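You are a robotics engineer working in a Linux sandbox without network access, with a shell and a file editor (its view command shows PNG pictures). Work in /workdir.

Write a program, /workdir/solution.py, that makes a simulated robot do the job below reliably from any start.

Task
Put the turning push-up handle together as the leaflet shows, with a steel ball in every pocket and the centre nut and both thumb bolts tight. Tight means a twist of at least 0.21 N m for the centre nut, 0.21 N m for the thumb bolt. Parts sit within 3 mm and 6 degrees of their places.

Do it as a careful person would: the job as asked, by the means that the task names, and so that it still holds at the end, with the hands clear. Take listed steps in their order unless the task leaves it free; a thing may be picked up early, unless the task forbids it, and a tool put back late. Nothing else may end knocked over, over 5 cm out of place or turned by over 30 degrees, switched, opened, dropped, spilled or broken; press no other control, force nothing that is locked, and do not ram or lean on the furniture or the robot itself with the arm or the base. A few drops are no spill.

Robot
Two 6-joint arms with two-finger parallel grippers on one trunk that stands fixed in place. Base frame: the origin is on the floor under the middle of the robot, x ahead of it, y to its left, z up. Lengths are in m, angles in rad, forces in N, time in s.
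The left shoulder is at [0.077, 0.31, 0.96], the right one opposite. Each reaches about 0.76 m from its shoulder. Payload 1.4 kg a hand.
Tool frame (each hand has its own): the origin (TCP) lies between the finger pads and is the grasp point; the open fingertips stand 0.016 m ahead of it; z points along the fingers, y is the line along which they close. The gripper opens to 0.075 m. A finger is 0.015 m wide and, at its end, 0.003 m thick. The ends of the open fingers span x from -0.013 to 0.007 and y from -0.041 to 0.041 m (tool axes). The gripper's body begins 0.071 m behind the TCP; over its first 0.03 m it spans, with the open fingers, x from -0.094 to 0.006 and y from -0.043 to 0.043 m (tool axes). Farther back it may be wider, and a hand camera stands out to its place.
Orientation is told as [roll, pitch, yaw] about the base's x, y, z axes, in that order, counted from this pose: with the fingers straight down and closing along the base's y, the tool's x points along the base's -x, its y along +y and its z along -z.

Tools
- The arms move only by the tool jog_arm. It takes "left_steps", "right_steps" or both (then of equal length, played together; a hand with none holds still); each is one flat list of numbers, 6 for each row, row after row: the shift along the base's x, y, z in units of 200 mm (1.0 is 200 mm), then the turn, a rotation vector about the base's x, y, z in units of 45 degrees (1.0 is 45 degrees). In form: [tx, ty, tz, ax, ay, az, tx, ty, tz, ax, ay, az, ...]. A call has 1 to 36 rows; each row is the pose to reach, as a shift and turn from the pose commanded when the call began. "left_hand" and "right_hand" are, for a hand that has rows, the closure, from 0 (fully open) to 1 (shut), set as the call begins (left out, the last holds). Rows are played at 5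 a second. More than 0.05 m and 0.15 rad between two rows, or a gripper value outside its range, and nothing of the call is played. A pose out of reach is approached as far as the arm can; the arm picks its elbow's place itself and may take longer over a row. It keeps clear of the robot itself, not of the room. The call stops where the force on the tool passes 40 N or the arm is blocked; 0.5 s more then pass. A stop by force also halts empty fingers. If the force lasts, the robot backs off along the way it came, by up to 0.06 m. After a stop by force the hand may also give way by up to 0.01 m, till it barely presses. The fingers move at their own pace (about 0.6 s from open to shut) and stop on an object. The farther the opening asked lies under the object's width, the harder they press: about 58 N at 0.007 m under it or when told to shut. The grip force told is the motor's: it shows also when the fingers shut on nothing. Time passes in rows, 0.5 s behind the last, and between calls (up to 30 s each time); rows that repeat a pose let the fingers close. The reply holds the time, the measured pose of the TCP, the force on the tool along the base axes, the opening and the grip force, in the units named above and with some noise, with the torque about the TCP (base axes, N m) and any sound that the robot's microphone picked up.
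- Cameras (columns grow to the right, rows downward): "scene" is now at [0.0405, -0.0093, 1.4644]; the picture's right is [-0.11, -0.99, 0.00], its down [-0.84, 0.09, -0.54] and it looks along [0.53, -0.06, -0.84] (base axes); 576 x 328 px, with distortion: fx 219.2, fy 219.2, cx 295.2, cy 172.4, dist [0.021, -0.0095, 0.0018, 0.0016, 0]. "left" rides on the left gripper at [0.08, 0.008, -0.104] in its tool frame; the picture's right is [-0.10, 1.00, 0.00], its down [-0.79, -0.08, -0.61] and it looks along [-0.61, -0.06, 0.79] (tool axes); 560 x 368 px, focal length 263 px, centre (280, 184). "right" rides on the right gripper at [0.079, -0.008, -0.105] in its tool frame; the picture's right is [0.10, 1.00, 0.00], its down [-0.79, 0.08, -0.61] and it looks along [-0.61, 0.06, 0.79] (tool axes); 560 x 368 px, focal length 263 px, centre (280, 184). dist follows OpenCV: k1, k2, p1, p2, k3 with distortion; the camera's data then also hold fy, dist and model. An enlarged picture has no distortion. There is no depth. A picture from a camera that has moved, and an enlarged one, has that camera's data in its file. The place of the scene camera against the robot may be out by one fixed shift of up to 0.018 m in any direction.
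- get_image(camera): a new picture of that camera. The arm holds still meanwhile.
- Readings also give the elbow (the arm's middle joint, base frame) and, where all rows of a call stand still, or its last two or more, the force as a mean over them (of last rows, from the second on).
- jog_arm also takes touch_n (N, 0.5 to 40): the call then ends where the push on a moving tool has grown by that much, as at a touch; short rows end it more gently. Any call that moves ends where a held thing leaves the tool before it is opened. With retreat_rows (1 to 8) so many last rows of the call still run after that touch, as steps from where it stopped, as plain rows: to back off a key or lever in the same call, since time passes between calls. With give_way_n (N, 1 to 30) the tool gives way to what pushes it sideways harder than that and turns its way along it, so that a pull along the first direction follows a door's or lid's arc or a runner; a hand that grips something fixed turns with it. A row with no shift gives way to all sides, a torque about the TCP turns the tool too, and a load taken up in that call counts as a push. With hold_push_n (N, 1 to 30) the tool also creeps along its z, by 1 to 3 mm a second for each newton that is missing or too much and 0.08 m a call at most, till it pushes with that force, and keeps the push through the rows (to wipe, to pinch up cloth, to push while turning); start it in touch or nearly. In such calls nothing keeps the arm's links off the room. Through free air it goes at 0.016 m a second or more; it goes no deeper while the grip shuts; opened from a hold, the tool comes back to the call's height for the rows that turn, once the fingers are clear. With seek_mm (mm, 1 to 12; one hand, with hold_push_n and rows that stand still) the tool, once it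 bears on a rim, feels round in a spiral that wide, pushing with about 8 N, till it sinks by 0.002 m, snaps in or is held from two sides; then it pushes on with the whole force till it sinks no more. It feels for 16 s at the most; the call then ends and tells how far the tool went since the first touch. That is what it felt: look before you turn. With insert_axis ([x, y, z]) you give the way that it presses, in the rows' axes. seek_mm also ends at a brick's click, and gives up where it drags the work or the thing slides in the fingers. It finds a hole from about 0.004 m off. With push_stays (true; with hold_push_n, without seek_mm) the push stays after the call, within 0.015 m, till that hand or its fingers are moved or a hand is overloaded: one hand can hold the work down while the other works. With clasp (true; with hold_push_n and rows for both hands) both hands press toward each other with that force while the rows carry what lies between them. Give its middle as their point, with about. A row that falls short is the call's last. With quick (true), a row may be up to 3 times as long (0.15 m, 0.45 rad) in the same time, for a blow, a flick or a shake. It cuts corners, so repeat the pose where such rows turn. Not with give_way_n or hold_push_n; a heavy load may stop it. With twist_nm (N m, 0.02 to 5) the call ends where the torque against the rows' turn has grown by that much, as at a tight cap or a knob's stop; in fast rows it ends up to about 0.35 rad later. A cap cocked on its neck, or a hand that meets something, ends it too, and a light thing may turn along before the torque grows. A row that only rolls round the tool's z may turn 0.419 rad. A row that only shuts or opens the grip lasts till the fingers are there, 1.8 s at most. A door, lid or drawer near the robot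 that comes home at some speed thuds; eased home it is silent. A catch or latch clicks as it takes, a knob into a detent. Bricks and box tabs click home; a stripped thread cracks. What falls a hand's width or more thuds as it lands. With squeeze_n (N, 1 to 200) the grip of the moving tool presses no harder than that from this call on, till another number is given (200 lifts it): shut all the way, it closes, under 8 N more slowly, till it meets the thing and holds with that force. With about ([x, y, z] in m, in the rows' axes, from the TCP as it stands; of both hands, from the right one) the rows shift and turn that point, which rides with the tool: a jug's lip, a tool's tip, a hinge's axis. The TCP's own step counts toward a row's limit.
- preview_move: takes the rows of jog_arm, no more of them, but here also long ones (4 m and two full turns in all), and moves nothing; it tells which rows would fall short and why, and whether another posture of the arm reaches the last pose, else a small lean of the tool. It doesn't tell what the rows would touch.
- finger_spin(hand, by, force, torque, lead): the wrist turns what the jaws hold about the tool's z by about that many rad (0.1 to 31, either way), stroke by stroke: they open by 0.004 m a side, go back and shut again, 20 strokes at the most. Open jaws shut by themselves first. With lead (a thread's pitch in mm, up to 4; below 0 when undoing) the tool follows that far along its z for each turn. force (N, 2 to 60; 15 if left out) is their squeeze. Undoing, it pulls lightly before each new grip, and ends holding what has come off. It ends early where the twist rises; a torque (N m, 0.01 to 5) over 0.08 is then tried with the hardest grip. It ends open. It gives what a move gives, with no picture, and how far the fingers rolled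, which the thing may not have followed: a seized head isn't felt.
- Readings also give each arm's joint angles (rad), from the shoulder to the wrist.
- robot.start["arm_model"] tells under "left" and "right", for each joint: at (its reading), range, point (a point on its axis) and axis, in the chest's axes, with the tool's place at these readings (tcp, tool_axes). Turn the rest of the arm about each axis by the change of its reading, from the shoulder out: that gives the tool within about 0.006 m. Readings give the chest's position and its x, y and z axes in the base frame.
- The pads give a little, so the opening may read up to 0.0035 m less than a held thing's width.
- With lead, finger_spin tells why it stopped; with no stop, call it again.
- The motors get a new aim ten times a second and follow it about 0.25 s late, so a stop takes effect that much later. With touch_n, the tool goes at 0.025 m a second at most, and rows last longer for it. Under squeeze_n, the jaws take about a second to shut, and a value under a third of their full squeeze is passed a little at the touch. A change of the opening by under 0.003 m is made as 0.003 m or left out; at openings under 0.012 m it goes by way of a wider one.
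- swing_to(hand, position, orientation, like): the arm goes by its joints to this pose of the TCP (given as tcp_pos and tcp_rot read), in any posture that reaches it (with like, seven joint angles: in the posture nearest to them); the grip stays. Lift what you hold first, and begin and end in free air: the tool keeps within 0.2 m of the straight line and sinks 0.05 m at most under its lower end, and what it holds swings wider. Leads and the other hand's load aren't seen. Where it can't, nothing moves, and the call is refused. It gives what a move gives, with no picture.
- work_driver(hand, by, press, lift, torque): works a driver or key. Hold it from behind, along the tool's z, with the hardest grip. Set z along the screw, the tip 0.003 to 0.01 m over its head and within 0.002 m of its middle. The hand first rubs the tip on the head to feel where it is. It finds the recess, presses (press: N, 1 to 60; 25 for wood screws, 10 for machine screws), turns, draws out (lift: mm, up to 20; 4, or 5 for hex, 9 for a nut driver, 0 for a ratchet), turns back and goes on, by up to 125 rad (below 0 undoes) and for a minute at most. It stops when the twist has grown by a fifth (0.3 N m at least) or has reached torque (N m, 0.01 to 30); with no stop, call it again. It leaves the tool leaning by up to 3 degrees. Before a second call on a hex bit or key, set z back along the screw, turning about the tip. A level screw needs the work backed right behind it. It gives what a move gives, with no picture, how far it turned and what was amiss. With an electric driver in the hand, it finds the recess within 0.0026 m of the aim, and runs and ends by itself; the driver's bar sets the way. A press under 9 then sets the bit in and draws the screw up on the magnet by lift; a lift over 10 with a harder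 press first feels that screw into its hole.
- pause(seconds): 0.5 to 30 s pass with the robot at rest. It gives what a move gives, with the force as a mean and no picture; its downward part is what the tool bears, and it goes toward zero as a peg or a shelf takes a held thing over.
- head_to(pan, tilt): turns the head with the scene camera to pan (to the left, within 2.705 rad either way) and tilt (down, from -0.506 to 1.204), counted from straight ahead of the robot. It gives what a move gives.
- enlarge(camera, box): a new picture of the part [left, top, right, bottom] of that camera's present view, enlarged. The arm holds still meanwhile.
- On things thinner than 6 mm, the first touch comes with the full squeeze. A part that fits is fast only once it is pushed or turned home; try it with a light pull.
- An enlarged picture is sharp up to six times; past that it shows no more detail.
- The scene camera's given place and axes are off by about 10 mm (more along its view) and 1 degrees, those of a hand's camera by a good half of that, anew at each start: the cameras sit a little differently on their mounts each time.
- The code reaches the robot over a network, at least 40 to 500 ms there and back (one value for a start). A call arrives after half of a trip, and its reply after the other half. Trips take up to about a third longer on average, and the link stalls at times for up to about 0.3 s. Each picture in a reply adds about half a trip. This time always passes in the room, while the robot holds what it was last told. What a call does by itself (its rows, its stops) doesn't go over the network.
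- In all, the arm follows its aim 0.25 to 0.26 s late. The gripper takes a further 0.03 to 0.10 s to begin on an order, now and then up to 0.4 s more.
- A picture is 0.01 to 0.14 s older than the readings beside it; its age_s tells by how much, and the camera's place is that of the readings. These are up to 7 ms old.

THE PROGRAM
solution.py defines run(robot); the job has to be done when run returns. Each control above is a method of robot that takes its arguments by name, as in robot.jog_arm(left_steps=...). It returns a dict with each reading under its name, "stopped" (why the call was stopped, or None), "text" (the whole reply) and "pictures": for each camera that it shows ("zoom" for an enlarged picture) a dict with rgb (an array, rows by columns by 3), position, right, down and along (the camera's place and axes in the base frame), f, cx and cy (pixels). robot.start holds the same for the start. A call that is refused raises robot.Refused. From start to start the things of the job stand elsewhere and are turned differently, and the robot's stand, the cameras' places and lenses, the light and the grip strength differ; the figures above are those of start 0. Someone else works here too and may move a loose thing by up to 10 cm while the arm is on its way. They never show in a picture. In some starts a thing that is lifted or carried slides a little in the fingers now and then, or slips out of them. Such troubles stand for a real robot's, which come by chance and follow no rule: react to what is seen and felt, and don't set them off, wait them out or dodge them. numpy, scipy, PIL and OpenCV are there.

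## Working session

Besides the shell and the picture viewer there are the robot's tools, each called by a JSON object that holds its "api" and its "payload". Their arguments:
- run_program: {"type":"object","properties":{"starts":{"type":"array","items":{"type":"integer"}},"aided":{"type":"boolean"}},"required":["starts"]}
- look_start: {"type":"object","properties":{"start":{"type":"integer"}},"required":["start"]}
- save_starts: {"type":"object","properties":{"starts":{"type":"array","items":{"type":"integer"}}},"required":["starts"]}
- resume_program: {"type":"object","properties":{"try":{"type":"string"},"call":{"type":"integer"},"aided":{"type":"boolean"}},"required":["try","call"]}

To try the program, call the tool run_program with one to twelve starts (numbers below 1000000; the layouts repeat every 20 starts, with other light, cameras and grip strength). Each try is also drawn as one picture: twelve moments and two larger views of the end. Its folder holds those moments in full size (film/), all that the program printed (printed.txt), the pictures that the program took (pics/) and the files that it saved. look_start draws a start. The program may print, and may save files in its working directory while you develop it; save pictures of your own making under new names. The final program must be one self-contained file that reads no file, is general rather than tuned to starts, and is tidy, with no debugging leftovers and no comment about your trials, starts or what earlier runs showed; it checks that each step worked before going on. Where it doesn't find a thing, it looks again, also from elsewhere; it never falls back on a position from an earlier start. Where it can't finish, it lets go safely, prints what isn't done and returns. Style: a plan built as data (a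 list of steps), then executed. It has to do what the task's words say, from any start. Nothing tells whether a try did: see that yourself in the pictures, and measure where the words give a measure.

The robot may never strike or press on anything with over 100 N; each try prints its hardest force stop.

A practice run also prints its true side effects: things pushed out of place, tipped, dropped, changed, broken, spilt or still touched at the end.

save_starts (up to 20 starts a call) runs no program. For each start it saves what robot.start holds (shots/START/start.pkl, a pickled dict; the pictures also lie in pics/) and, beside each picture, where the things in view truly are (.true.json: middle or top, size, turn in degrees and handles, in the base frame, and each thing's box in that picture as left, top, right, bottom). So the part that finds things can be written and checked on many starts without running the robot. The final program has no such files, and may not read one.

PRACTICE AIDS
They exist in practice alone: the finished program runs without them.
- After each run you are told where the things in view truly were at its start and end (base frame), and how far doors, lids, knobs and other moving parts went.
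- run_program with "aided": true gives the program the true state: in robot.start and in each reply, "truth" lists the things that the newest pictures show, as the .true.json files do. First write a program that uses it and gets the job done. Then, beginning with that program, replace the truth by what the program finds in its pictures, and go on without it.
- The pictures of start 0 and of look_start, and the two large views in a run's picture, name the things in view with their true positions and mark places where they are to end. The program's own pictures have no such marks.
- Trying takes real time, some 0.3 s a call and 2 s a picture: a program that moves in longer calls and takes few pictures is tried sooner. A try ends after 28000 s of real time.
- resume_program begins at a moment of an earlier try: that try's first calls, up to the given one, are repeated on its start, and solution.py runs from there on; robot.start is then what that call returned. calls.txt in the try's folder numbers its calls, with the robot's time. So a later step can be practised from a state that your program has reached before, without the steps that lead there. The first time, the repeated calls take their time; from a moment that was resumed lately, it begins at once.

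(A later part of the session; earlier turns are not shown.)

```bash
cd /workdir; cat src/a_geometry.py src/b_shapes.py src/c_parts.py
```

```text
"""Assembles the turning push-up handle: balls, bush, disc, nut, uprights, bar, bolts.

Parts are found with the head camera and measured by fitting edge models to the hand
cameras' pictures. The arms are calibrated on the handle's base at the start. The job
itself is the list PLAN at the end of this file.
"""
import functools
import itertools
from dataclasses import dataclass

import cv2
import numpy as np
from scipy import ndimage
from scipy.optimize import least_squares
from scipy.spatial import ConvexHull
from scipy.spatial.transform import Rotation

# ---------------------------------------------------------------- geometry

EX, EY, EZ = np.eye(3)
DEG = np.pi / 180
TABLE_Z = 0.74


class Trouble(Exception):
    """A step did not work."""


def unit(v):
    return v / (np.linalg.norm(v, axis=-1, keepdims=True) + 1e-12)


def norm(v):
    return float(np.linalg.norm(v))


def rot(v):
    """Rotation matrix of a rotation vector."""
    return cv2.Rodrigues(np.asarray(v, float))[0]


def rotvec(R):
    return Rotation.from_matrix(R).as_rotvec()


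def rx(a):
    return rot((a, 0, 0))


def ry(a):
    return rot((0, a, 0))


def rz(a):
    return rot((0, 0, a))


def pose(R=None, p=(0, 0, 0)):
    T = np.eye(4)
    if R is not None:
        T[:3, :3] = R
    T[:3, 3] = p
    return T


def inv(T):
    return pose(T[:3, :3].T, -T[:3, :3].T @ T[:3, 3])


def apply(T, P):
    return np.asarray(P, float) @ T[:3, :3].T + T[:3, 3]


def shifted(T, d):
    return pose(T[:3, :3], T[:3, 3] + d)


def turned(T, w, pivot):
    """T turned by the rotation vector w about a point."""
    R = rot(w)
    return pose(R @ T[:3, :3], pivot + R @ (T[:3, 3] - pivot))


def swing(a, b):
    """Shortest rotation vector that takes direction a to direction b."""
    axis = np.cross(a, b)
    return unit(axis) * np.arctan2(norm(axis), a @ b)


def offset(A, B):
    """Shift and turn that take pose A to pose B."""
    return np.r_[B[:3, 3] - A[:3, 3], rotvec(B[:3, :3] @ A[:3, :3].T)]


def moved(T, x):
    return pose(rot(x[3:]) @ T[:3, :3], T[:3, 3] + x[:3])


def heading(v):
    return float(np.arctan2(v[1], v[0]))


def wrap(a, period=2 * np.pi):
    return (a + period / 2) % period - period / 2


def tilt(T):
    return float(np.arccos(np.clip(T[2, 2], -1, 1)))


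def standing(xy, yaw=0.0, z=TABLE_Z):
    return pose(rz(yaw), (xy[0], xy[1], z))


# ---------------------------------------------------------------- arm kinematics

SIDE = {"left": 1, "right": -1}
DOWN = np.diag([-1.0, 1.0, -1.0])
UPPER_ARM, FOREARM, WRIST = 0.264, (0.245, 0.06), 0.074
HAND = np.array([-0.044, 0, -0.1663])
JOINT_LOW = np.array([-2.5, -1.536, -1.536, -3.107, -1.536, -2.059])
JOINT_HIGH = np.array([2.5, 2.059, 1.483, -0.035, 1.536, 2.059])


def shoulder(hand):
    return np.array([0.06, 0.3 * SIDE[hand], 0.96])


def links(hand, q):
    """Elbow, wrist pitch joint, wrist centre and tool pose at the joint angles q."""
    R = rz(q[0])
    p = shoulder(hand) + 0.02 * R[:, 0]
    points = []
    for angle, link in zip(q[1:4], ((0, 0, UPPER_ARM), (FOREARM[0], 0, FOREARM[1]), (0, 0, -WRIST))):
        R = R @ ry(angle)
        p = p + R @ link
        points.append(p)
    R = R @ rx(q[4]) @ rz(q[5])
    return np.array(points), pose(R @ DOWN, p + R @ HAND)


def forward(hand, q):
    return links(hand, q)[1]


def inverse(hand, T, stretch=False):
    """Joint angles for one tool pose or a stack of them; out of reach NaN, or the arm stretched toward it."""
    R = T[..., :3, :3] @ DOWN
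    w = T[..., :3, 3] - R @ HAND - shoulder(hand)
    pan = np.arctan2(w[..., 1], w[..., 0])
    c, s = np.cos(pan)[..., None], np.sin(pan)[..., None]
    ahead, across = c * R[..., 0, :] + s * R[..., 1, :], c * R[..., 1, :] - s * R[..., 0, :]
    pitch = np.arctan2(ahead[..., 2], R[..., 2, 2])
    x = np.hypot(w[..., 0], w[..., 1]) - 0.02 + WRIST * np.sin(pitch)
    z = w[..., 2] + WRIST * np.cos(pitch)
    fore = np.hypot(*FOREARM)
    cos_bend = (x * x + z * z - UPPER_ARM ** 2 - fore ** 2) / (2 * UPPER_ARM * fore)
    bend = np.where((abs(cos_bend) <= 1) | stretch, np.arccos(np.clip(cos_bend, -1, 1)), np.nan)
    lift = np.arctan2(x, z) - np.arctan2(fore * np.sin(bend), UPPER_ARM + fore * np.cos(bend))
    elbow = bend - np.arctan2(*FOREARM)
    return np.stack([pan, lift, elbow, pitch - lift - elbow, np.arcsin(np.clip(-across[..., 2], -1, 1)),
                     np.arctan2(across[..., 0], across[..., 1])], -1)


def slack(q):
    """How far the joints are from their ends and the elbow from being straight (rad)."""
    room = np.minimum(q - JOINT_LOW, JOINT_HIGH - q).min(-1)
    return np.nan_to_num(np.minimum(room, 0.5 * (q[..., 2] + np.arctan2(*FOREARM))), nan=-1.0)
# ---------------------------------------------------------------- edge models

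GRAIN = 0.0004


class Shape:
    """A part's edges, for fitting to pictures, and its solids, for what they hide."""

    def __init__(self):
        self.edges = np.zeros((0, 13))  # point, tangent, two face normals, outline-only flag
        self.flanks = []                # surfaces of revolution: frame, heights, radii
        self.tubes = []                 # x, y, inner and outer radius, bottom, top
        self.hulls = []                 # convex solids as half-spaces
        self.sphere = None

    def edge(self, P, tangent, n1, n2, outline_only=False):
        columns = [np.broadcast_to(c, P.shape) for c in (P, tangent, n1, n2)]
        self.edges = np.vstack([self.edges, np.c_[np.hstack(columns), np.full(len(P), outline_only)]])
        return self

    def line(self, a, b, n1=(0, 0, 0), n2=(0, 0, 0), outline_only=False):
        a, b = np.array(a, float), np.array(b, float)
        count = max(3, int(norm(b - a) / GRAIN))
        P = a + np.outer((np.arange(count) + 0.5) / count, b - a)
        return self.edge(P, unit(b - a), n1, n2, outline_only)

    def circle(self, x, y, z, r, face=1, wall=1, outline_only=False):
        """Rim between a flat face (up 1, down -1) and a wall (outer 1, inner -1)."""
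        a = np.linspace(0, 2 * np.pi, int(2 * np.pi * r / GRAIN), endpoint=False)
        out = np.c_[np.cos(a), np.sin(a), 0 * a]
        return self.edge((x, y, z) + r * out, np.cross(EZ, out), face * EZ, wall * out, outline_only)

    def flank(self, z, r, frame=np.eye(4)):
        heights = np.arange(z[0] + GRAIN, z[-1], GRAIN)
        self.flanks.append((frame, heights, np.interp(heights, z, r)))
        return self

    def tube(self, inner, outer, z0, z1, x=0.0, y=0.0, rims=True):
        self.tubes.append((x, y, inner, outer, z0, z1))
        if z1 - z0 > 0.0048:
            self.flank((z0 + 0.0005, z1 - 0.0005), (outer, outer), pose(p=(x, y, 0)))
        if rims:
            self.circle(x, y, z1, outer).circle(x, y, z0, outer, -1)
            if inner:
                self.circle(x, y, z1, inner, 1, -1).circle(x, y, z0, inner, -1, -1)
        return self

    def hull(self, points):
        self.hulls.append(np.unique(ConvexHull(points).equations.round(7), axis=0))
        return self

    def box(self, low, high):
        span = np.array([low, high], float)
        for i, j, k in ((0, 1, 2), (1, 2, 0), (2, 0, 1)):
            for s, t in itertools.product((0, 1), repeat=2):
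                a = np.zeros(3)
                a[i], a[j], a[k] = span[0, i], span[s, j], span[t, k]
                self.line(a, a + np.eye(3)[i] * (span[1, i] - span[0, i]),
                          np.eye(3)[j] * (2 * s - 1), np.eye(3)[k] * (2 * t - 1))
        return self.hull(list(itertools.product(*span.T)))

    def star(self, radius, lobe, z0, z1):
        """Six-lobed knob with a lobe along x."""
        def outline(count):
            a = np.linspace(0, 2 * np.pi, count, endpoint=False)
            P = (radius + lobe * np.cos(6 * a))[:, None] * np.c_[np.cos(a), np.sin(a), 0 * a]
            return P, unit(np.roll(P, -1, 0) - np.roll(P, 1, 0))
        P, along = outline(216)
        self.edge(P + z1 * EZ, along, EZ, np.cross(along, EZ))
        self.edge(P + z0 * EZ, along, -EZ, np.cross(along, EZ))
        P, _ = outline(72)
        faces = np.cross(unit(np.roll(P, -1, 0) - P), EZ)
        for i in np.flatnonzero((np.arange(72) + 2) % 12 < 5):
            self.line(P[i] + (z0 + 0.001) * EZ, P[i] + (z1 - 0.001) * EZ, faces[i - 1], faces[i], True)
        self.tubes.append((0, 0, 0, radius - lobe, z0, z1))
        return self

    def join(self, other, place):
        """Adds another upright shape, shifted to a place."""
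        T = pose(p=place)
        self.edges = np.vstack([self.edges, other.edges + np.r_[place, np.zeros(10)]])
        self.flanks += [(T @ frame, z, r) for frame, z, r in other.flanks]
        self.tubes += [tuple(np.add(tube, (*place[:2], 0, 0, place[2], place[2]))) for tube in other.tubes]
        return self

    def outline(self, eye, spacing):
        """Points and tangents of the edges turned to an eye, about `spacing` apart."""
        stride = max(1, int(round(spacing / GRAIN)))
        E = self.edges[::stride]
        sight = eye - E[:, :3]
        front1, front2 = (sight * E[:, 6:9]).sum(1) >= 0, (sight * E[:, 9:12]).sum(1) >= 0
        E = E[np.where(E[:, 12] > 0, front1 != front2, front1 | front2)]
        points, tangents = [E[:, :3]], [E[:, 3:6]]
        for frame, z, r in self.flanks:
            e = apply(inv(frame), eye)
            slope, z, r = np.gradient(r, z)[::stride], z[::stride], r[::stride]
            cosine = (r + slope * (e[2] - z)) / max(np.hypot(e[0], e[1]), 1e-6)
            slope, z, r, cosine = (v[abs(cosine) < 0.98] for v in (slope, z, r, cosine))
            for side in (1, -1):
                a = heading(e) + side * np.arccos(cosine)
                points.append(apply(frame, np.c_[r * np.cos(a), r * np.sin(a), z]))
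                tangents.append(np.c_[slope * np.cos(a), slope * np.sin(a), 1 + 0 * a] @ frame[:3, :3].T)
        if self.sphere:
            sight, share = unit(eye), self.sphere / norm(eye)
            a = np.linspace(0, 2 * np.pi, max(24, 126 // stride), endpoint=False)
            out = np.c_[np.cos(a), np.sin(a), 0 * a] @ rot(swing(EZ, sight)).T
            points.append(self.sphere * (share * sight + np.sqrt(max(1 - share ** 2, 0)) * out))
            tangents.append(np.cross(sight, out))
        return np.vstack(points), np.vstack(tangents)

    def hides(self, eye, P, skin=0.0002):
        """Which of the points lie behind this part, seen from the eye."""
        reach = np.linalg.norm(P - eye, axis=1)
        D = (P - eye) / reach[:, None] + 1e-9
        hidden = np.zeros(len(P), bool)
        flat = D[:, 0] ** 2 + D[:, 1] ** 2
        for x, y, inner, outer, z0, z1 in self.tubes:
            ox, oy = eye[0] - x, eye[1] - y
            t0, t1 = (z0 + skin - eye[2]) / D[:, 2], (z1 - skin - eye[2]) / D[:, 2]
            mid = -(ox * D[:, 0] + oy * D[:, 1]) / flat
            half = np.sqrt(np.maximum(mid * mid - (ox * ox + oy * oy - (outer - skin) ** 2) / flat, 0))
            near = np.maximum(np.maximum(np.minimum(t0, t1), mid - half), 0)
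            far = np.minimum(np.minimum(np.maximum(t0, t1), mid + half), reach)
            through = far > near
            if inner:
                widest = np.maximum(*(np.hypot(ox + t * D[:, 0], oy + t * D[:, 1]) for t in (near, far)))
                through &= widest > inner + skin
            hidden |= through
        for planes in self.hulls:
            rate = D @ planes[:, :3].T + 1e-12
            t = -(planes[:, :3] @ eye + planes[:, 3] + skin) / rate
            near, far = np.where(rate < 0, t, 0).max(1), np.where(rate > 0, t, 9).min(1)
            hidden |= np.maximum(near, 0) < np.minimum(far, reach)
        if self.sphere:
            t = np.clip(-D @ eye, 0, reach)
            hidden |= np.linalg.norm(eye + t[:, None] * D, axis=1) < self.sphere - skin
        return hidden
# ---------------------------------------------------------------- the parts

POCKETS = [0.052 * rz(k * np.pi / 3)[:, 0] for k in range(6)]
PLATE_TOP, STUD_STEP, STUD_TOP = 0.012, 0.038, 0.054
BALL_RADIUS = 0.008
SOCKET_X, SOCKET_FLOOR, SOCKET_TOP = 0.055, 0.017, 0.0255
SHOULDER, SPIGOT_TOP = 0.055, 0.061
BAR_HALF = 0.0077
BOLT_SHANK, BOLT_LENGTH = 0.0753, 0.091
ALONG_X = pose(ry(np.pi / 2))


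@dataclass(eq=False)
class Kind:
    name: str
    shape: Shape
    solids: list        # frame, half sizes and whether it is a cylinder along z
    height: float       # of its middle over its origin
    radius: float       # of a sphere round it
    fold: int           # its symmetry about z, 0 for a round part
    clear: float = 0.5  # the share of its edges that a true fit finds


def cylinder(r, z0, z1, x=0.0, y=0.0, frame=np.eye(4)):
    return frame @ pose(p=(x, y, (z0 + z1) / 2)), np.array([r, r, (z1 - z0) / 2]), True


def brick(low, high):
    return pose(p=np.add(low, high) / 2), np.subtract(high, low) / 2, False


def base_kind():
    shape = Shape().tube(0, 0.0797, 0.0023, 0.011)
    for x, y, _ in POCKETS:
        shape.tube(0.0085, 0.0123, PLATE_TOP, 0.0166, x, y)
    shape.tube(0, 0.0059, PLATE_TOP, STUD_STEP, rims=False).circle(0, 0, STUD_STEP, 0.0059)
    shape.tube(0, 0.004, STUD_STEP, STUD_TOP, rims=False).circle(0, 0, STUD_TOP, 0.003)
    solids = [cylinder(0.08, 0, PLATE_TOP), cylinder(0.006, 0, STUD_TOP)]
    return Kind("base", shape, solids + [cylinder(0.0123, 0, 0.0166, x, y) for x, y, _ in POCKETS], 0.012, 0.082, 6)


def ball_kind():
    shape = Shape()
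    shape.sphere = 0.0079
    return Kind("ball", shape, [cylinder(BALL_RADIUS, -BALL_RADIUS, BALL_RADIUS)], 0, 0.008, 0, 0.35)


def disc_kind():
    shape, solids = Shape().tube(0.01055, 0.074, 0, 0.008), [cylinder(0.074, 0, 0.008)]
    for x in (SOCKET_X, -SOCKET_X):
        shape.tube(0, 0.0159, 0.008, SOCKET_FLOOR, x, rims=False)
        shape.tube(0.0116, 0.0159, SOCKET_FLOOR, SOCKET_TOP, x, rims=False)
        shape.circle(x, 0, SOCKET_TOP, 0.0159).circle(x, 0, SOCKET_TOP, 0.0116, 1, -1).circle(x, 0, 0.008, 0.0159, -1)
        shape.circle(x, 0, SOCKET_FLOOR, 0.0032, 1, -1).circle(x, 0, SOCKET_FLOOR, 0.0116, -1, -1)
        solids.append(cylinder(0.016, 0, SOCKET_TOP, x))
    return Kind("disc", shape, solids, 0.01, 0.076, 2, 0.4)


def bar_kind():
    x = np.linspace(-0.0402, 0.0402, 21)
    r = 0.0148 + 0.0013 * np.cos(x / 0.0402 * np.pi / 2)
    shape, solids = Shape().flank(x[1:-1], r[1:-1], ALONG_X), [cylinder(0.0163, -0.04, 0.04, frame=ALONG_X)]
    shape.hull([rx(a) @ (u, v, 0) for u, v in zip(x[::5], r[::5]) for a in np.arange(16) * np.pi / 8])
    for side in (1, -1):
        ends = sorted((side * 0.0402, side * 0.0698))
        low, high = (ends[0], -0.0129, -BAR_HALF), (ends[1], 0.0129, BAR_HALF)
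        shape.box(low, high)
        for face in (1, -1):
            shape.circle(side * SOCKET_X, 0, face * BAR_HALF, 0.0068, face, 0.0)
        solids.append(brick(low, high))
    return Kind("bar", shape, solids, 0, 0.072, 2)


def bolt_kind():
    shape = Shape().star(0.01375, 0.0008, 0.0794, BOLT_LENGTH).tube(0, 0.0103, BOLT_SHANK, 0.0794)
    shape.tube(0, 0.0028, 0.002, BOLT_SHANK, rims=False).circle(0, 0, 0.0004, 0.0015, -1)
    solids = [cylinder(0.003, 0, BOLT_SHANK), cylinder(0.0145, 0.079, BOLT_LENGTH), cylinder(0.0103, 0.075, 0.08)]
    return Kind("bolt", shape, solids, BOLT_LENGTH / 2, 0.049, 6, 0.45)


def fixture_kind(name, boxes, rings=()):
    shape = Shape()
    for low, high in boxes:
        shape.box(low, high)
    for x, y in rings:
        shape.tube(0.0083, 0.011, 0.008, 0.011, x, y)
    solids = [brick(*box) for box in boxes] + [cylinder(0.011, 0, 0.011, x, y) for x, y in rings]
    return Kind(name, shape, solids, boxes[-1][1][2] / 2, norm(boxes[0][1]), 2, 0.4)


BASE, BALL, DISC, BAR, BOLT = base_kind(), ball_kind(), disc_kind(), bar_kind(), bolt_kind()
BUSH = Kind("bush", Shape().tube(0.0065, 0.0099, 0, 0.026), [cylinder(0.01, 0, 0.026)], 0.013, 0.017, 0, 0.6)
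NUT = Kind("nut", Shape().star(0.01468, 0.0009, 0.0058, 0.0166).circle(0, 0, 0.0166, 0.004, 1, -1),
           [cylinder(0.0155, 0, 0.0166)], 0.0083, 0.018, 6)
UPRIGHT = Kind("upright", Shape().tube(0, 0.0108, 0, SHOULDER).tube(0.00365, 0.0061, SHOULDER, SPIGOT_TOP),
               [cylinder(0.011, 0, SHOULDER), cylinder(0.006, 0, SPIGOT_TOP)], 0.0305, 0.033, 0, 0.4)
TRAY_RINGS = list(itertools.product((-0.036, 0, 0.036), (-0.02, 0.02)))
TRAY = fixture_kind("tray", [((-0.057, -0.041, 0), (0.057, 0.041, 0.008))], TRAY_RINGS)
REST = fixture_kind("rest", [((-0.075, -0.02, 0), (0.075, 0.02, 0.003)),
                             ((-0.072, -0.016, 0.003), (-0.044, 0.016, 0.014)),
                             ((0.044, -0.016, 0.003), (0.072, 0.016, 0.014))])
BLOCK = fixture_kind("block", [((-0.055, -0.018, 0), (0.055, 0.018, 0.045))])
BLOCK.shape.circle(0.035, 0, 0.045, 0.0037, 1, 0).circle(-0.035, 0, 0.045, 0.0037, 1, 0)


@dataclass(eq=False)
class Thing:
    kind: Kind
    pose: np.ndarray    # None while a hand holds it

    @property
    def middle(self):
        return apply(self.pose, self.kind.height * EZ)

    @property
    def axis(self):
        return self.pose[:3, 0 if self.kind is BAR else 2]

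    def solids(self):
        return [(self.pose @ frame, half, is_round) for frame, half, is_round in self.kind.solids]


@functools.cache
def skin(kind):
    """Points on a part's surface."""
    points = []
    for frame, half, is_round in kind.solids:
        count = 16 if half[0] > 0.03 else 6
        ring = [rz(a)[:2, 0] for a in np.arange(count) * 2 * np.pi / count] if is_round else \
            list(itertools.product((-1, 1), repeat=2))
        heights = np.linspace(-1, 1, 2 + int(half[2] / 0.012))
        points += [apply(frame, half * (x, y, z)) for x, y in ring for z in heights]
    return np.array(points)


def distance_to(solids, P):
    """Signed distance of points from the nearest of the solids."""
    flat = P.reshape(-1, 3).astype(np.float32)
    best = np.full(len(flat), 1.0, np.float32)
    low, high = flat.min(0, initial=9), flat.max(0, initial=-9)
    for T, half, is_round in solids:
        if norm(np.clip(T[:3, 3], low, high) - T[:3, 3]) > norm(half) + 0.12:
            continue
        Q = abs((flat - T[:3, 3].astype(np.float32)) @ T[:3, :3].astype(np.float32))
        a, b, c = (Q[:, k] - np.float32(half[k]) for k in range(3))
        if is_round:
            a, b = np.hypot(Q[:, 0], Q[:, 1]) - np.float32(half[0]), np.float32(-1)
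        outside = np.sqrt(np.maximum(a, 0) ** 2 + np.maximum(b, 0) ** 2 + np.maximum(c, 0) ** 2)
        np.minimum(best, outside + np.minimum(np.maximum(np.maximum(a, b), c), 0), out=best)
    return best.reshape(P.shape[:-1])


# ---------------------------------------------------------------- the gripper

FULL_GAP = 0.075
FINGER_FRONT = 0.0066
FINGER = np.array([(0.016, -0.005, 0.003), (0.008, -0.012, 0.0042), (0.0, -0.0195, 0.0057),    # z, back edge's x
                   (-0.01, -0.028, 0.0075), (-0.021, -0.038, 0.012), (-0.0325, -0.049, 0.017),  # and thickness
                   (-0.045, -0.07, 0.022), (-0.058, -0.094, 0.026)])


def finger_points(gap, side):
    return np.array([(x, side * (gap / 2 + y), z) for z, back, thick in FINGER
                     for x in np.linspace(back, FINGER_FRONT, 3 if z > -0.03 else 5) for y in (0, thick)])


@functools.lru_cache(64)
def finger_shape(gap):
    """The fingers' solids, and those of their edges that the hand's camera sees sharply."""
    lines = [((0.0067, 0.00303, 0.0145), (0.0067, 0.00707, -0.008)),
             ((0.00693, 0.00866, -0.014), (0.00693, 0.01668, -0.033)),
             ((-0.0053, -0.00008, 0.0155), (-0.02961, 0.00065, -0.0115)),
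             ((0.0056, -0.00008, 0.016), (-0.0038, -0.00008, 0.016)),
             ((0.0066, 0, 0.016), (0.0066, 0.0018, 0.016))]
    edges, solids = Shape(), Shape()
    for side in (1, -1):
        for line in lines:
            edges.line(*(np.array(line) + (0, gap / 2, 0)) * (1, side, 1))
        points = finger_points(gap, side)
        solids.hull(points[points[:, 2] > -0.015]).hull(points[points[:, 2] < -0.005])
    return edges, solids


def hand_spheres(gap):
    """Centres (tool frame) and radii that cover the fingers, the gripper's body and its camera."""
    fingers = np.vstack([finger_points(gap, side) for side in (1, -1)])
    body = [(x, y, z, 0.02) for x in (-0.076, -0.044, -0.012) for y in (-0.03, 0, 0.03) for z in (-0.088, -0.12)]
    camera = [(0.082, 0, -0.113, 0.026), (0.055, 0, -0.125, 0.02), (0.025, 0, -0.13, 0.02)]
    return np.vstack([np.c_[fingers, np.zeros(len(fingers))], body, camera, [(-0.044, 0, -0.155, 0.05)]])
```

```bash
cd /workdir; cat src/d_fit.py src/e_arm.py src/f_room.py
```

```text
# ---------------------------------------------------------------- pictures and model fitting

class View:
    """One picture with its camera's pose and the things known to stand in its way."""

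    def __init__(self, picture, camera=None, screens=()):
        self.rgb = np.ascontiguousarray(picture["rgb"][..., :3])
        self.f, self.centre = picture["f"], np.array([picture["cx"], picture["cy"]]) - 0.5
        self.size = np.array(self.rgb.shape[1::-1])
        U, _, V = np.linalg.svd(np.c_[picture["right"], picture["down"], picture["along"]])
        self.told = pose(U @ V, picture["position"])
        self.camera = self.told if camera is None else camera
        self.screens = list(screens)
        self.tones = cv2.GaussianBlur(np.log(self.rgb.astype(np.float32) + 20), (0, 0), 0.8)
        self._slopes = None

    def pixels(self, P):
        Q = apply(inv(self.camera), P)
        return self.f * Q[..., :2] / np.maximum(Q[..., 2:], 1e-3) + self.centre

    def rays(self, uv):
        xy = (np.asarray(uv, float) - self.centre) / self.f
        return unit(np.concatenate([xy, np.ones_like(xy[..., :1])], -1)) @ self.camera[:3, :3].T

    def on_level(self, uv, z):
        rays, eye = self.rays(uv), self.camera[:3, 3]
        return eye + rays * (z - eye[2]) / np.minimum(rays[..., 2:], -1e-3)

    def scale(self, point):
        """Pixels to the metre at a point."""
        return self.f / norm(point - self.camera[:3, 3])

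    def crop(self, point, span):
        """The part of the picture within `span` of a point."""
        middle, half = self.pixels(point), span * self.scale(point)
        (x0, y0), (x1, y1) = np.clip([middle - half, middle + half], (0, 0), self.size - 12).astype(int)
        right, down, along, position = self.camera[:3].T
        return View(dict(rgb=self.rgb[y0:y1 + 12, x0:x1 + 12], f=self.f, cx=self.centre[0] + 0.5 - x0,
                         cy=self.centre[1] + 0.5 - y0, right=right, down=down, along=along, position=position),
                    screens=self.screens)

    def shows(self, P, screens=(), border=4):
        uv = self.pixels(P)
        shown = ((uv > border) & (uv < self.size - 1 - border)).all(1)
        for shape, T in self.screens + list(screens):
            if shown.any():
                local = inv(T)
                shown[shown] = ~shape.hides(apply(local, self.camera[:3, 3]), apply(local, P[shown]), -0.0006)
        return shown

    def trace(self, shape, T, screens=(), spacing=5):
        """Points, pixels and pixel normals of the edges that a part at T should show."""
        eye = apply(inv(T), self.camera[:3, 3])
        P, along = shape.outline(eye, spacing / self.scale(T[:3, 3]))
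        free = ~shape.hides(eye, P)
        P, along = apply(T, P[free]), along[free] @ T[:3, :3].T
        shown = self.shows(P, screens)
        P, uv = P[shown], self.pixels(P[shown])
        along = unit(self.pixels(P + 1e-4 * along[shown]) - uv)
        return P, uv, np.c_[along[:, 1], -along[:, 0]]

    def colours(self, uv, image=None):
        uv = np.asarray(uv, np.float32)
        return cv2.remap(self.tones if image is None else image, uv[..., 0], uv[..., 1],
                         cv2.INTER_LINEAR, borderMode=cv2.BORDER_REPLICATE)

    def find_edges(self, uv, normal, spread):
        """Distance along each normal to the likeliest edge, and how clear that edge is."""
        reach = int(min(3 * spread + 2, 40))
        steps, along = np.arange(-reach - 1, reach + 2), np.c_[-normal[:, 1], normal[:, 0]]
        line = sum(self.colours((uv + t * along)[:, None] + steps[:, None] * normal[:, None])
                   for t in (-1.5, 0, 1.5))
        slope = np.linalg.norm(line[:, 2:] - line[:, :-2], axis=2) / 6
        inner = slope[:, 1:-1]
        peaks = np.where((inner >= slope[:, 2:]) & (inner > slope[:, :-2]), inner, 0)
        best = (peaks / (peaks + 0.06) * np.exp(-0.5 * (steps[2:-2] / (1.5 * spread)) ** 2)).argmax(1)
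        rows = np.arange(len(uv))
        a, b, c = (slope[rows, best + k] for k in range(3))
        distance = steps[2:-2][best] + np.clip(0.5 * (a - c) / np.minimum(a - 2 * b + c, -1e-6), -0.5, 0.5)
        return distance, np.where(peaks[rows, best] > 0, b * b / (b * b + 0.025 ** 2), 0)

    def slopes(self):
        """Edge strength in eight directions."""
        if self._slopes is None:
            gx, gy = (cv2.Sobel(self.tones, cv2.CV_32F, k, 1 - k, scale=1 / 8) for k in (1, 0))
            xx, xy, yy = (gx * gx).sum(2), (gx * gy).sum(2), (gy * gy).sum(2)
            strength = [np.sqrt(np.maximum(c * c * xx + 2 * c * s * xy + s * s * yy, 0))
                        for c, s in ((float(np.cos(a)), float(np.sin(a))) for a in np.arange(8) * np.pi / 8)]
            clear = [np.maximum(strength[k] - strength[k - 4], 0) for k in range(8)]
            self._slopes = [cv2.GaussianBlur(g / (g + 0.04), (0, 0), 1.5) for g in clear]
        return self._slopes

    def best_shift(self, uv, normal, reach):
        """The shift in the picture that lays these edges best on the picture's, and its score."""
        bins = np.round(np.arctan2(normal[:, 1], normal[:, 0]) / (np.pi / 8)).astype(int) % 8
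        padded = [cv2.copyMakeBorder(g, reach, reach, reach, reach, cv2.BORDER_CONSTANT) for g in self.slopes()]
        score = np.zeros((2 * reach + 1,) * 2, np.float32)
        for (x, y), k in zip(np.round(uv).astype(int), bins):
            score += padded[k][y:y + 2 * reach + 1, x:x + 2 * reach + 1]
        y, x = np.unravel_index(score.argmax(), score.shape)
        return np.array([x - reach, y - reach]), float(score.max()) / max(len(uv), 1)


@dataclass
class Fit:
    pose: np.ndarray
    quality: float                  # share of the expected edges that were found in place
    count: int                      # edge points that were expected
    weight: np.ndarray = None       # information about the shift and turn


def belief(shift, turn, axes=np.eye(3)):
    """Information matrix from the spreads of a shift and a turn along given axes."""
    A = np.kron(np.eye(2), axes)
    spreads = np.r_[np.broadcast_to(shift, 3), np.broadcast_to(turn, 3)]
    return A @ np.diag(spreads ** -2.0) @ A.T


def fit(views, shape, T, prior, anchor=None, screens=(), spreads=(6, 4, 3, 2, 1.5, 1, 1)):
    """Moves a part's pose till its edges lie on the pictures', held to `anchor` by `prior`."""
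    anchor = T if anchor is None else anchor
    shapes = shape if isinstance(shape, list) else [shape] * len(views)
    for spread in spreads:
        rates, distances, weights = [], [], []
        for view, model in zip(views, shapes):
            P, uv, normal = view.trace(model, T, screens)
            if len(P):
                distance, weight = view.find_edges(uv, normal, spread)
                rate = np.stack([((view.pixels(P + 1e-5 * e) - uv) * normal).sum(1) for e in np.eye(3)], 1) / 1e-5
                rates.append(np.c_[rate, np.cross(P - T[:3, 3], rate)])
                distances.append(distance)
                weights.append(weight)
        if sum(map(len, rates)) < 8:
            return Fit(T, 0.0, 0, np.zeros((6, 6)))
        J, distance, weight = np.vstack(rates), np.concatenate(distances), np.concatenate(weights)
        x, pull = np.zeros(6), prior @ offset(T, anchor)
        for _ in range(4):
            trust = weight / (1 + ((distance - J @ x) / spread) ** 2) ** 2 / (4 * spread ** 2)
            H = J.T @ (J * trust[:, None])
            x = np.linalg.solve(H + prior, J.T @ (trust * distance) + pull)
        T = moved(T, x)
    found = weight * (abs(distance - J @ x) < 1.5)
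    return Fit(T, float(found.mean()), len(found), H)


def slide(view, shape, T, reach, screens=(), level=True):
    """Shifts a part by up to `reach`, on its level or across the view, to where its edges show."""
    P, uv, normal = view.trace(shape, T, screens)
    if len(P) < 8:
        return T, 0.0
    middle = P.mean(0)
    shift, score = view.best_shift(uv, normal, int(np.clip(reach * view.scale(middle), 2, 150)))
    uv, eye = view.pixels(middle) + shift, view.camera[:3, 3]
    place = view.on_level(uv, middle[2]) if level else eye + view.rays(uv) * norm(middle - eye)
    return shifted(T, place - middle), score


def best_fit(views, shape, T, prior, screens=(), tries=16, enough=0.86):
    """Fits from T and from poses drawn round it, since an edge model can settle on the wrong edges."""
    chance, spread = np.random.default_rng(0), np.linalg.cholesky(np.linalg.inv(prior))
    best = fit(views, shape, T, prior, screens=screens)
    for attempt in range(tries):
        if best.quality > enough:
            break
        start = moved(best.pose if attempt % 2 else T, spread @ chance.normal(0, 0.8, 6))
        best = max(best, fit(views, shape, start, prior, T, screens), key=lambda found: found.quality)
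    return best
# ---------------------------------------------------------------- one arm

ROW_SHIFT, ROW_TURN = 0.2, np.pi / 4
JOINT_STIFFNESS = np.array([80.0, 80.0, 80.0, 10.0, 10.0, 10.0])
ERROR_SPREADS = np.r_[np.array([0.5, 0.7, 0.7, 1.8, 2.0, 2.0]) * DEG, [0.006] * 3, 0.5 * DEG, 0.7 * DEG, 0.01 * DEG,
                      [0.007] * 3, [0.5 * DEG] * 3]


def spaced(A, B, step=0.03, turn=0.12):
    """Poses along the straight way from A to B, without A."""
    x = offset(A, B)
    count = int(max(1, np.ceil(norm(x[:3]) / step), np.ceil(norm(x[3:]) / turn)))
    return [moved(A, x * (k + 1) / count) for k in range(count)]


class Arm:
    """Moves one hand and takes its pictures, all in true poses, with the arm's errors allowed for."""

    def __init__(self, robot, hand):
        self.robot, self.hand = robot, hand
        self.load, self.grip, self.way = None, None, None
        self.note(robot.start)
        self.aim = self.read
        first = View(robot.start["pictures"][hand])
        self.told_mount, self.f, self.frame = inv(self.read) @ first.told, first.f, first.size
        self.assume(np.zeros(18))

    def note(self, reply):
        R = Rotation.from_euler("xyz", reply[f"{self.hand}_tcp_rot"]).as_matrix()
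        self.read = pose(R @ DOWN, reply[f"{self.hand}_tcp_pos"])
        self.gap = reply[f"{self.hand}_finger_gap"]
        self.force = np.array(reply[f"{self.hand}_ft_force"])
        self.torque = np.array(reply[f"{self.hand}_ft_torque"])

    def assume(self, errors):
        """Takes these errors as true: joint zeros, then shift and turn of the shoulder and of the camera."""
        self.errors = errors
        self.stand = shifted(turned(np.eye(4), errors[9:12], shoulder(self.hand)), errors[6:9])
        self.mount = moved(self.told_mount, errors[12:])

    def nudge(self, shift):
        """Takes the arm to stand elsewhere by this much, till the errors are assumed again."""
        self.stand = shifted(self.stand, shift)

    def at(self, q):
        """The tool's true pose at the joint readings q."""
        return self.stand @ forward(self.hand, q + self.errors[:6])

    def joints(self, T, stretch=False):
        """The joint readings at which the tool truly has the pose (or poses) T."""
        return inverse(self.hand, inv(self.stand) @ T, stretch) - self.errors[:6]

    def true(self, read):
        return self.at(inverse(self.hand, read, True))

    @property
    def tool(self):
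        return self.true(self.read)

    @property
    def goal(self):
        return self.true(self.aim)

    @property
    def held(self):
        return self.tool @ self.grip

    def play(self, joints, **options):
        """Runs through rows of joint readings; tells whether a twist that was watched for ended them."""
        return self.play_poses([forward(self.hand, q) for q in joints], **options)

    def play_poses(self, poses, **options):
        poses = [T for A, B in zip([self.aim] + poses, poses) for T in spaced(A, B, 0.048, 0.145)]
        for first in range(0, len(poses), 36):
            rows = poses[first:first + 36]
            steps = [offset(self.aim, T) / np.repeat((ROW_SHIFT, ROW_TURN), 3) for T in rows]
            reply = self.robot.jog_arm(**{f"{self.hand}_steps": np.ravel(steps).round(6).tolist()}, **options)
            self.note(reply)
            short = "out of reach" in reply["text"]
            if short or reply["stopped"]: note("   !", reply["stopped"], brief(reply["text"]))  # DEV
            if "is now the measured one" in reply["text"]:
                self.aim = self.read
            elif reply["stopped"] or short:
                way = [T for A, B in zip([self.aim] + rows, rows) for T in [A] + spaced(A, B, 0.0005, 0.005)]
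                self.aim = min(way, key=lambda T: norm(offset(T, self.read) * (1, 1, 1, 0.1, 0.1, 0.1)))
            else:
                self.aim = rows[-1]
            if reply["stopped"] and "twist_nm" in options:
                return True
            if reply["stopped"] or short and norm(offset(self.aim, poses[-1])[:3]) > 0.015:
                raise Trouble(f"the {self.hand} arm didn't get through a move ({reply['stopped'] or 'out of reach'})")
        return False

    def follow(self, poses, **options):
        return self.play(self.joints(np.array(poses), True), **options)

    def line(self, T, step=0.02, **options):
        return self.follow(spaced(self.goal, T, step), **options)

    def sweep(self, waypoints, step=0.035):
        """Moves by the joints through the waypoints, easing in and out."""
        points, rows = [inverse(self.hand, self.aim, True)] + list(waypoints), []
            way = [forward(self.hand, q) for q in np.linspace(a, b, 13)]
            pace = np.max([(norm(x[:3]) / step, norm(x[3:]) / 0.125) for x in map(offset, way, way[1:])])
            count = max(1, int(np.ceil(12 * pace)))
            shares = np.cumsum(np.r_[0.4, np.ones(count), 0.4])
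            rows += [a + (b - a) * share / shares[-1] for share in shares]
        return self.play(rows)

    def open_to(self, gap, rows=1, **options):
        self.play_poses([self.aim] * rows, **{f"{self.hand}_hand": float(np.clip(1 - gap / FULL_GAP, 0, 1))}, **options)

    def glide(self, T, step=0.0012, **options):
        """Moves slowly by what the tool lacks of the pose T, which takes up the lag of the joints."""
        return self.follow(spaced(self.goal, moved(self.goal, offset(self.tool, T)), step, 0.03), **options)

    def come_to(self, T, back=EZ, stops=(0.008, 0.003, 0.0), tolerance=0.001):
        """Comes to a pose from behind it without ever backing up, which the joints' friction would spoil."""
        for distance in stops:
            if (self.tool - T)[:3, 3] @ back > distance + 0.001:
                self.glide(shifted(T, distance * back))
        for _ in range(3):
            miss = (self.tool - T)[:3, 3]
            along = miss @ back
            if along < tolerance and norm(miss - along * back) < tolerance:
                break
            self.glide(shifted(T, min(along, 0) * back))

    def lag(self):
        """How far the joints trail what they were told."""
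        return inverse(self.hand, self.aim, True) - inverse(self.hand, self.read, True)

    def bearing(self, T, force, point, twist=0.0):
        """Joint aims with which the tool, held up at the pose T, presses with a force at a point."""
        q = self.joints(T, True)
        rates = np.array([offset(self.at(q), self.at(q + 1e-5 * e)) for e in np.eye(6)]) / 1e-5
        return q + rates @ np.r_[force, np.cross(point - T[:3, 3], force) + twist * EZ] / JOINT_STIFFNESS

    def press(self, T, force, point, rows=4):
        self.play([self.bearing(T, -force * EZ, point)] * rows)

    def relax(self):
        """Takes the push off, where the tool is."""
        self.play_poses(spaced(self.aim, shifted(self.read, 0.002 * EZ), 0.02) + [shifted(self.read, 0.002 * EZ)])

    def back_off(self, distance, back=EZ):
        """Draws the tool back by a distance, or as far as it can go."""
        poses = spaced(self.goal, shifted(self.goal, distance * back), 0.012)
        reached = np.cumprod(slack(self.joints(np.array(poses))) > 0.01).sum()
        if reached:
            self.follow(poses[:reached])

    def view(self, points, margin):
        """An enlarged picture that shows the points and a margin round them."""
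        Q = apply(inv(self.tool @ self.mount), np.reshape(points, (-1, 3)))
        uv, border = self.f * Q[:, :2] / Q[:, 2:] + self.frame / 2, self.f * margin / Q[:, 2].mean()
        low, high = np.clip([uv.min(0) - border, uv.max(0) + border], 0, self.frame)
        size = self.frame * np.clip(((high - low) / self.frame).max(), 1 / 6, 1)
        corner = np.clip((low + high - size) / 2, 0, self.frame - size)
        reply = self.robot.enlarge(camera=self.hand, box=np.r_[corner, corner + size].round(2).tolist())
        view = View(reply["pictures"]["zoom"])
        self.read = view.read = view.told @ inv(self.told_mount)
        view.camera, view.screens = self.tool @ self.mount, [(finger_shape(self.gap)[1], self.tool)]
        if self.load:
            view.screens.append((self.load.kind.shape, self.held))
        return view
# ---------------------------------------------------------------- keeping clear

def tool_turn(yaw, pitch=0.0, lean=0.0):
    """Fingers down, pitched toward the camera's side, leaned about the tool's x and turned about the vertical."""
    return rz(yaw) @ ry(-pitch) @ rx(lean) @ DOWN


def stack(turns, place, tool_point=(0, 0, 0)):
    """Tool poses with these orientations that put a point of the tool at a place."""
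    T = np.tile(np.eye(4), (len(turns), 1, 1))
    T[:, :3, :3] = turns
    T[:, :3, 3] = place - T[:, :3, :3] @ np.asarray(tool_point, float)
    return T


def all_shifted(T, d):
    T = T.copy()
    T[..., :3, 3] += d
    return T


LOOKING_TURNS = np.array([tool_turn(yaw * DEG, pitch * DEG, lean * DEG) for yaw in range(-180, 180, 20)
                          for pitch in (-30, -15, 0, 15, 30) for lean in (-30, -15, 0, 15, 30)])


class Room:
    """What stands where, and ways for the arms between it."""

    def __init__(self):
        self.things, self.furniture = [], []
        self.chance = np.random.default_rng(0)

    def solids(self, ignore=()):
        return self.furniture + [s for t in self.things if t not in ignore and t.pose is not None for s in t.solids()]

    def screens(self, thing, ignore=()):
        """The things that may hide some of this one."""
        return [(t.kind.shape, t.pose) for t in self.things if t is not thing and t not in ignore and t.pose is not None
                and norm(t.middle - thing.middle) < t.kind.radius + thing.kind.radius + 0.06]

    def clearance(self, arm, tools, gap, ignore=(), load=None, grip=None, floor=TABLE_Z):
        """For each tool pose, how far the fingers and the load stay from other things; the rest of the hand
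        and the wrist count as a little larger than they are."""
        spheres = hand_spheres(gap)
        spheres[:, 3] += 0.006 * (spheres[:, 3] > 0)
        if load is not None:
            points = apply(grip, skin(load.kind))
            spheres = np.vstack([spheres, np.c_[points, np.zeros(len(points))]])
        P = np.einsum("nij,kj->nki", tools[:, :3, :3], spheres[:, :3]) + tools[:, None, :3, 3]
        q = arm.joints(tools, True)
        pitch = q[:, 1:4].sum(1)
        wrist = P[:, len(hand_spheres(gap)) - 1] + 0.085 * np.c_[np.sin(pitch) * np.cos(q[:, 0]),
                                                                 np.sin(pitch) * np.sin(q[:, 0]), np.cos(pitch)]
        P, radii = np.concatenate([P, wrist[:, None]], 1), np.r_[spheres[:, 3], 0.07]
        gaps = np.minimum(distance_to(self.solids(ignore), P), P[..., 2] - floor)
        return (gaps - radii).min(1)

    def route(self, arm, end, margin=0.025):
        """Joint waypoints from where the arm is to the joint readings `end`, clear of everything."""
        start = inverse(arm.hand, arm.aim, True)
        ends = [arm.at(start), arm.at(end)]
        at_ends = self.clearance(arm, np.array(ends), arm.gap, load=arm.load, grip=arm.grip)

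        def worst(points):
            lack = -1.0
                count = norm(arm.at(a)[:3, 3] - arm.at(b)[:3, 3]) / 0.012 + abs(a - b).max() / 0.12
                tools = np.array([arm.at(q) for q in np.linspace(a, b, int(np.clip(count, 3, 70)))])
                needed = np.min([gap - 0.002 + 0.2 * np.linalg.norm(tools[:, :3, 3] - T[:3, 3], axis=1)
                                 for gap, T in zip(at_ends, ends)], 0)
                gaps = self.clearance(arm, tools, arm.gap, load=arm.load, grip=arm.grip)
                lack = max(lack, (np.minimum(needed, margin) - gaps).max())
            return lack

        def raised(q, rise):
            for back in (0, 0.3, 0.7, 1.2):
                T = arm.at(q)
                inward = unit((shoulder(arm.hand) - T[:3, 3]) * (1, 1, 0))
                up = arm.joints(shifted(T, rise * (EZ + back * inward)))
                if slack(up) > 0.01:
                    return up
            return q - (0, 2 * rise, 0, 0, 0, 0)

        routes = [[start, end]] + [[start, raised(start, rise), raised(end, rise), end] for rise in (0.04, 0.08, 0.13)]
        for points in routes:
            if worst(points) <= 0:
                return points[1:]
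        for _ in range(30):
            rise = self.chance.uniform(0.03, 0.15)
            middle = arm.joints(pose(tool_turn(*self.chance.normal(0, (0.6, 0.2, 0.2))), np.r_[
                shoulder(arm.hand)[:2] + self.chance.uniform((0.18, -0.25), (0.38, 0.25)), 0.93 + rise]))
            points = [start, raised(start, rise), middle, raised(end, rise), end]
            if slack(middle) > 0.05 and worst(points) <= 0:
                return points[1:]
        lack, best = min((worst(points), k) for k, points in enumerate(routes))
        if lack > 0.6 * margin:
            raise Trouble(f"the {arm.hand} arm has no free way")
        return routes[best][1:]

    def travel(self, arm, T):
        arm.sweep(self.route(arm, arm.joints(T, True)), 0.025 if arm.load else 0.04)

    def vantages(self, arm, point, ahead, margin=0.02):
        """Free tool poses from which the hand's camera sees a point, `ahead` of the fingers."""
        tools = stack(LOOKING_TURNS, point, (0, 0, ahead))
        tools = tools[slack(arm.joints(tools)) > 0.1]
        if len(tools):
            tools = tools[self.clearance(arm, tools, arm.gap, load=arm.load, grip=arm.grip) > margin]
        return tools
```

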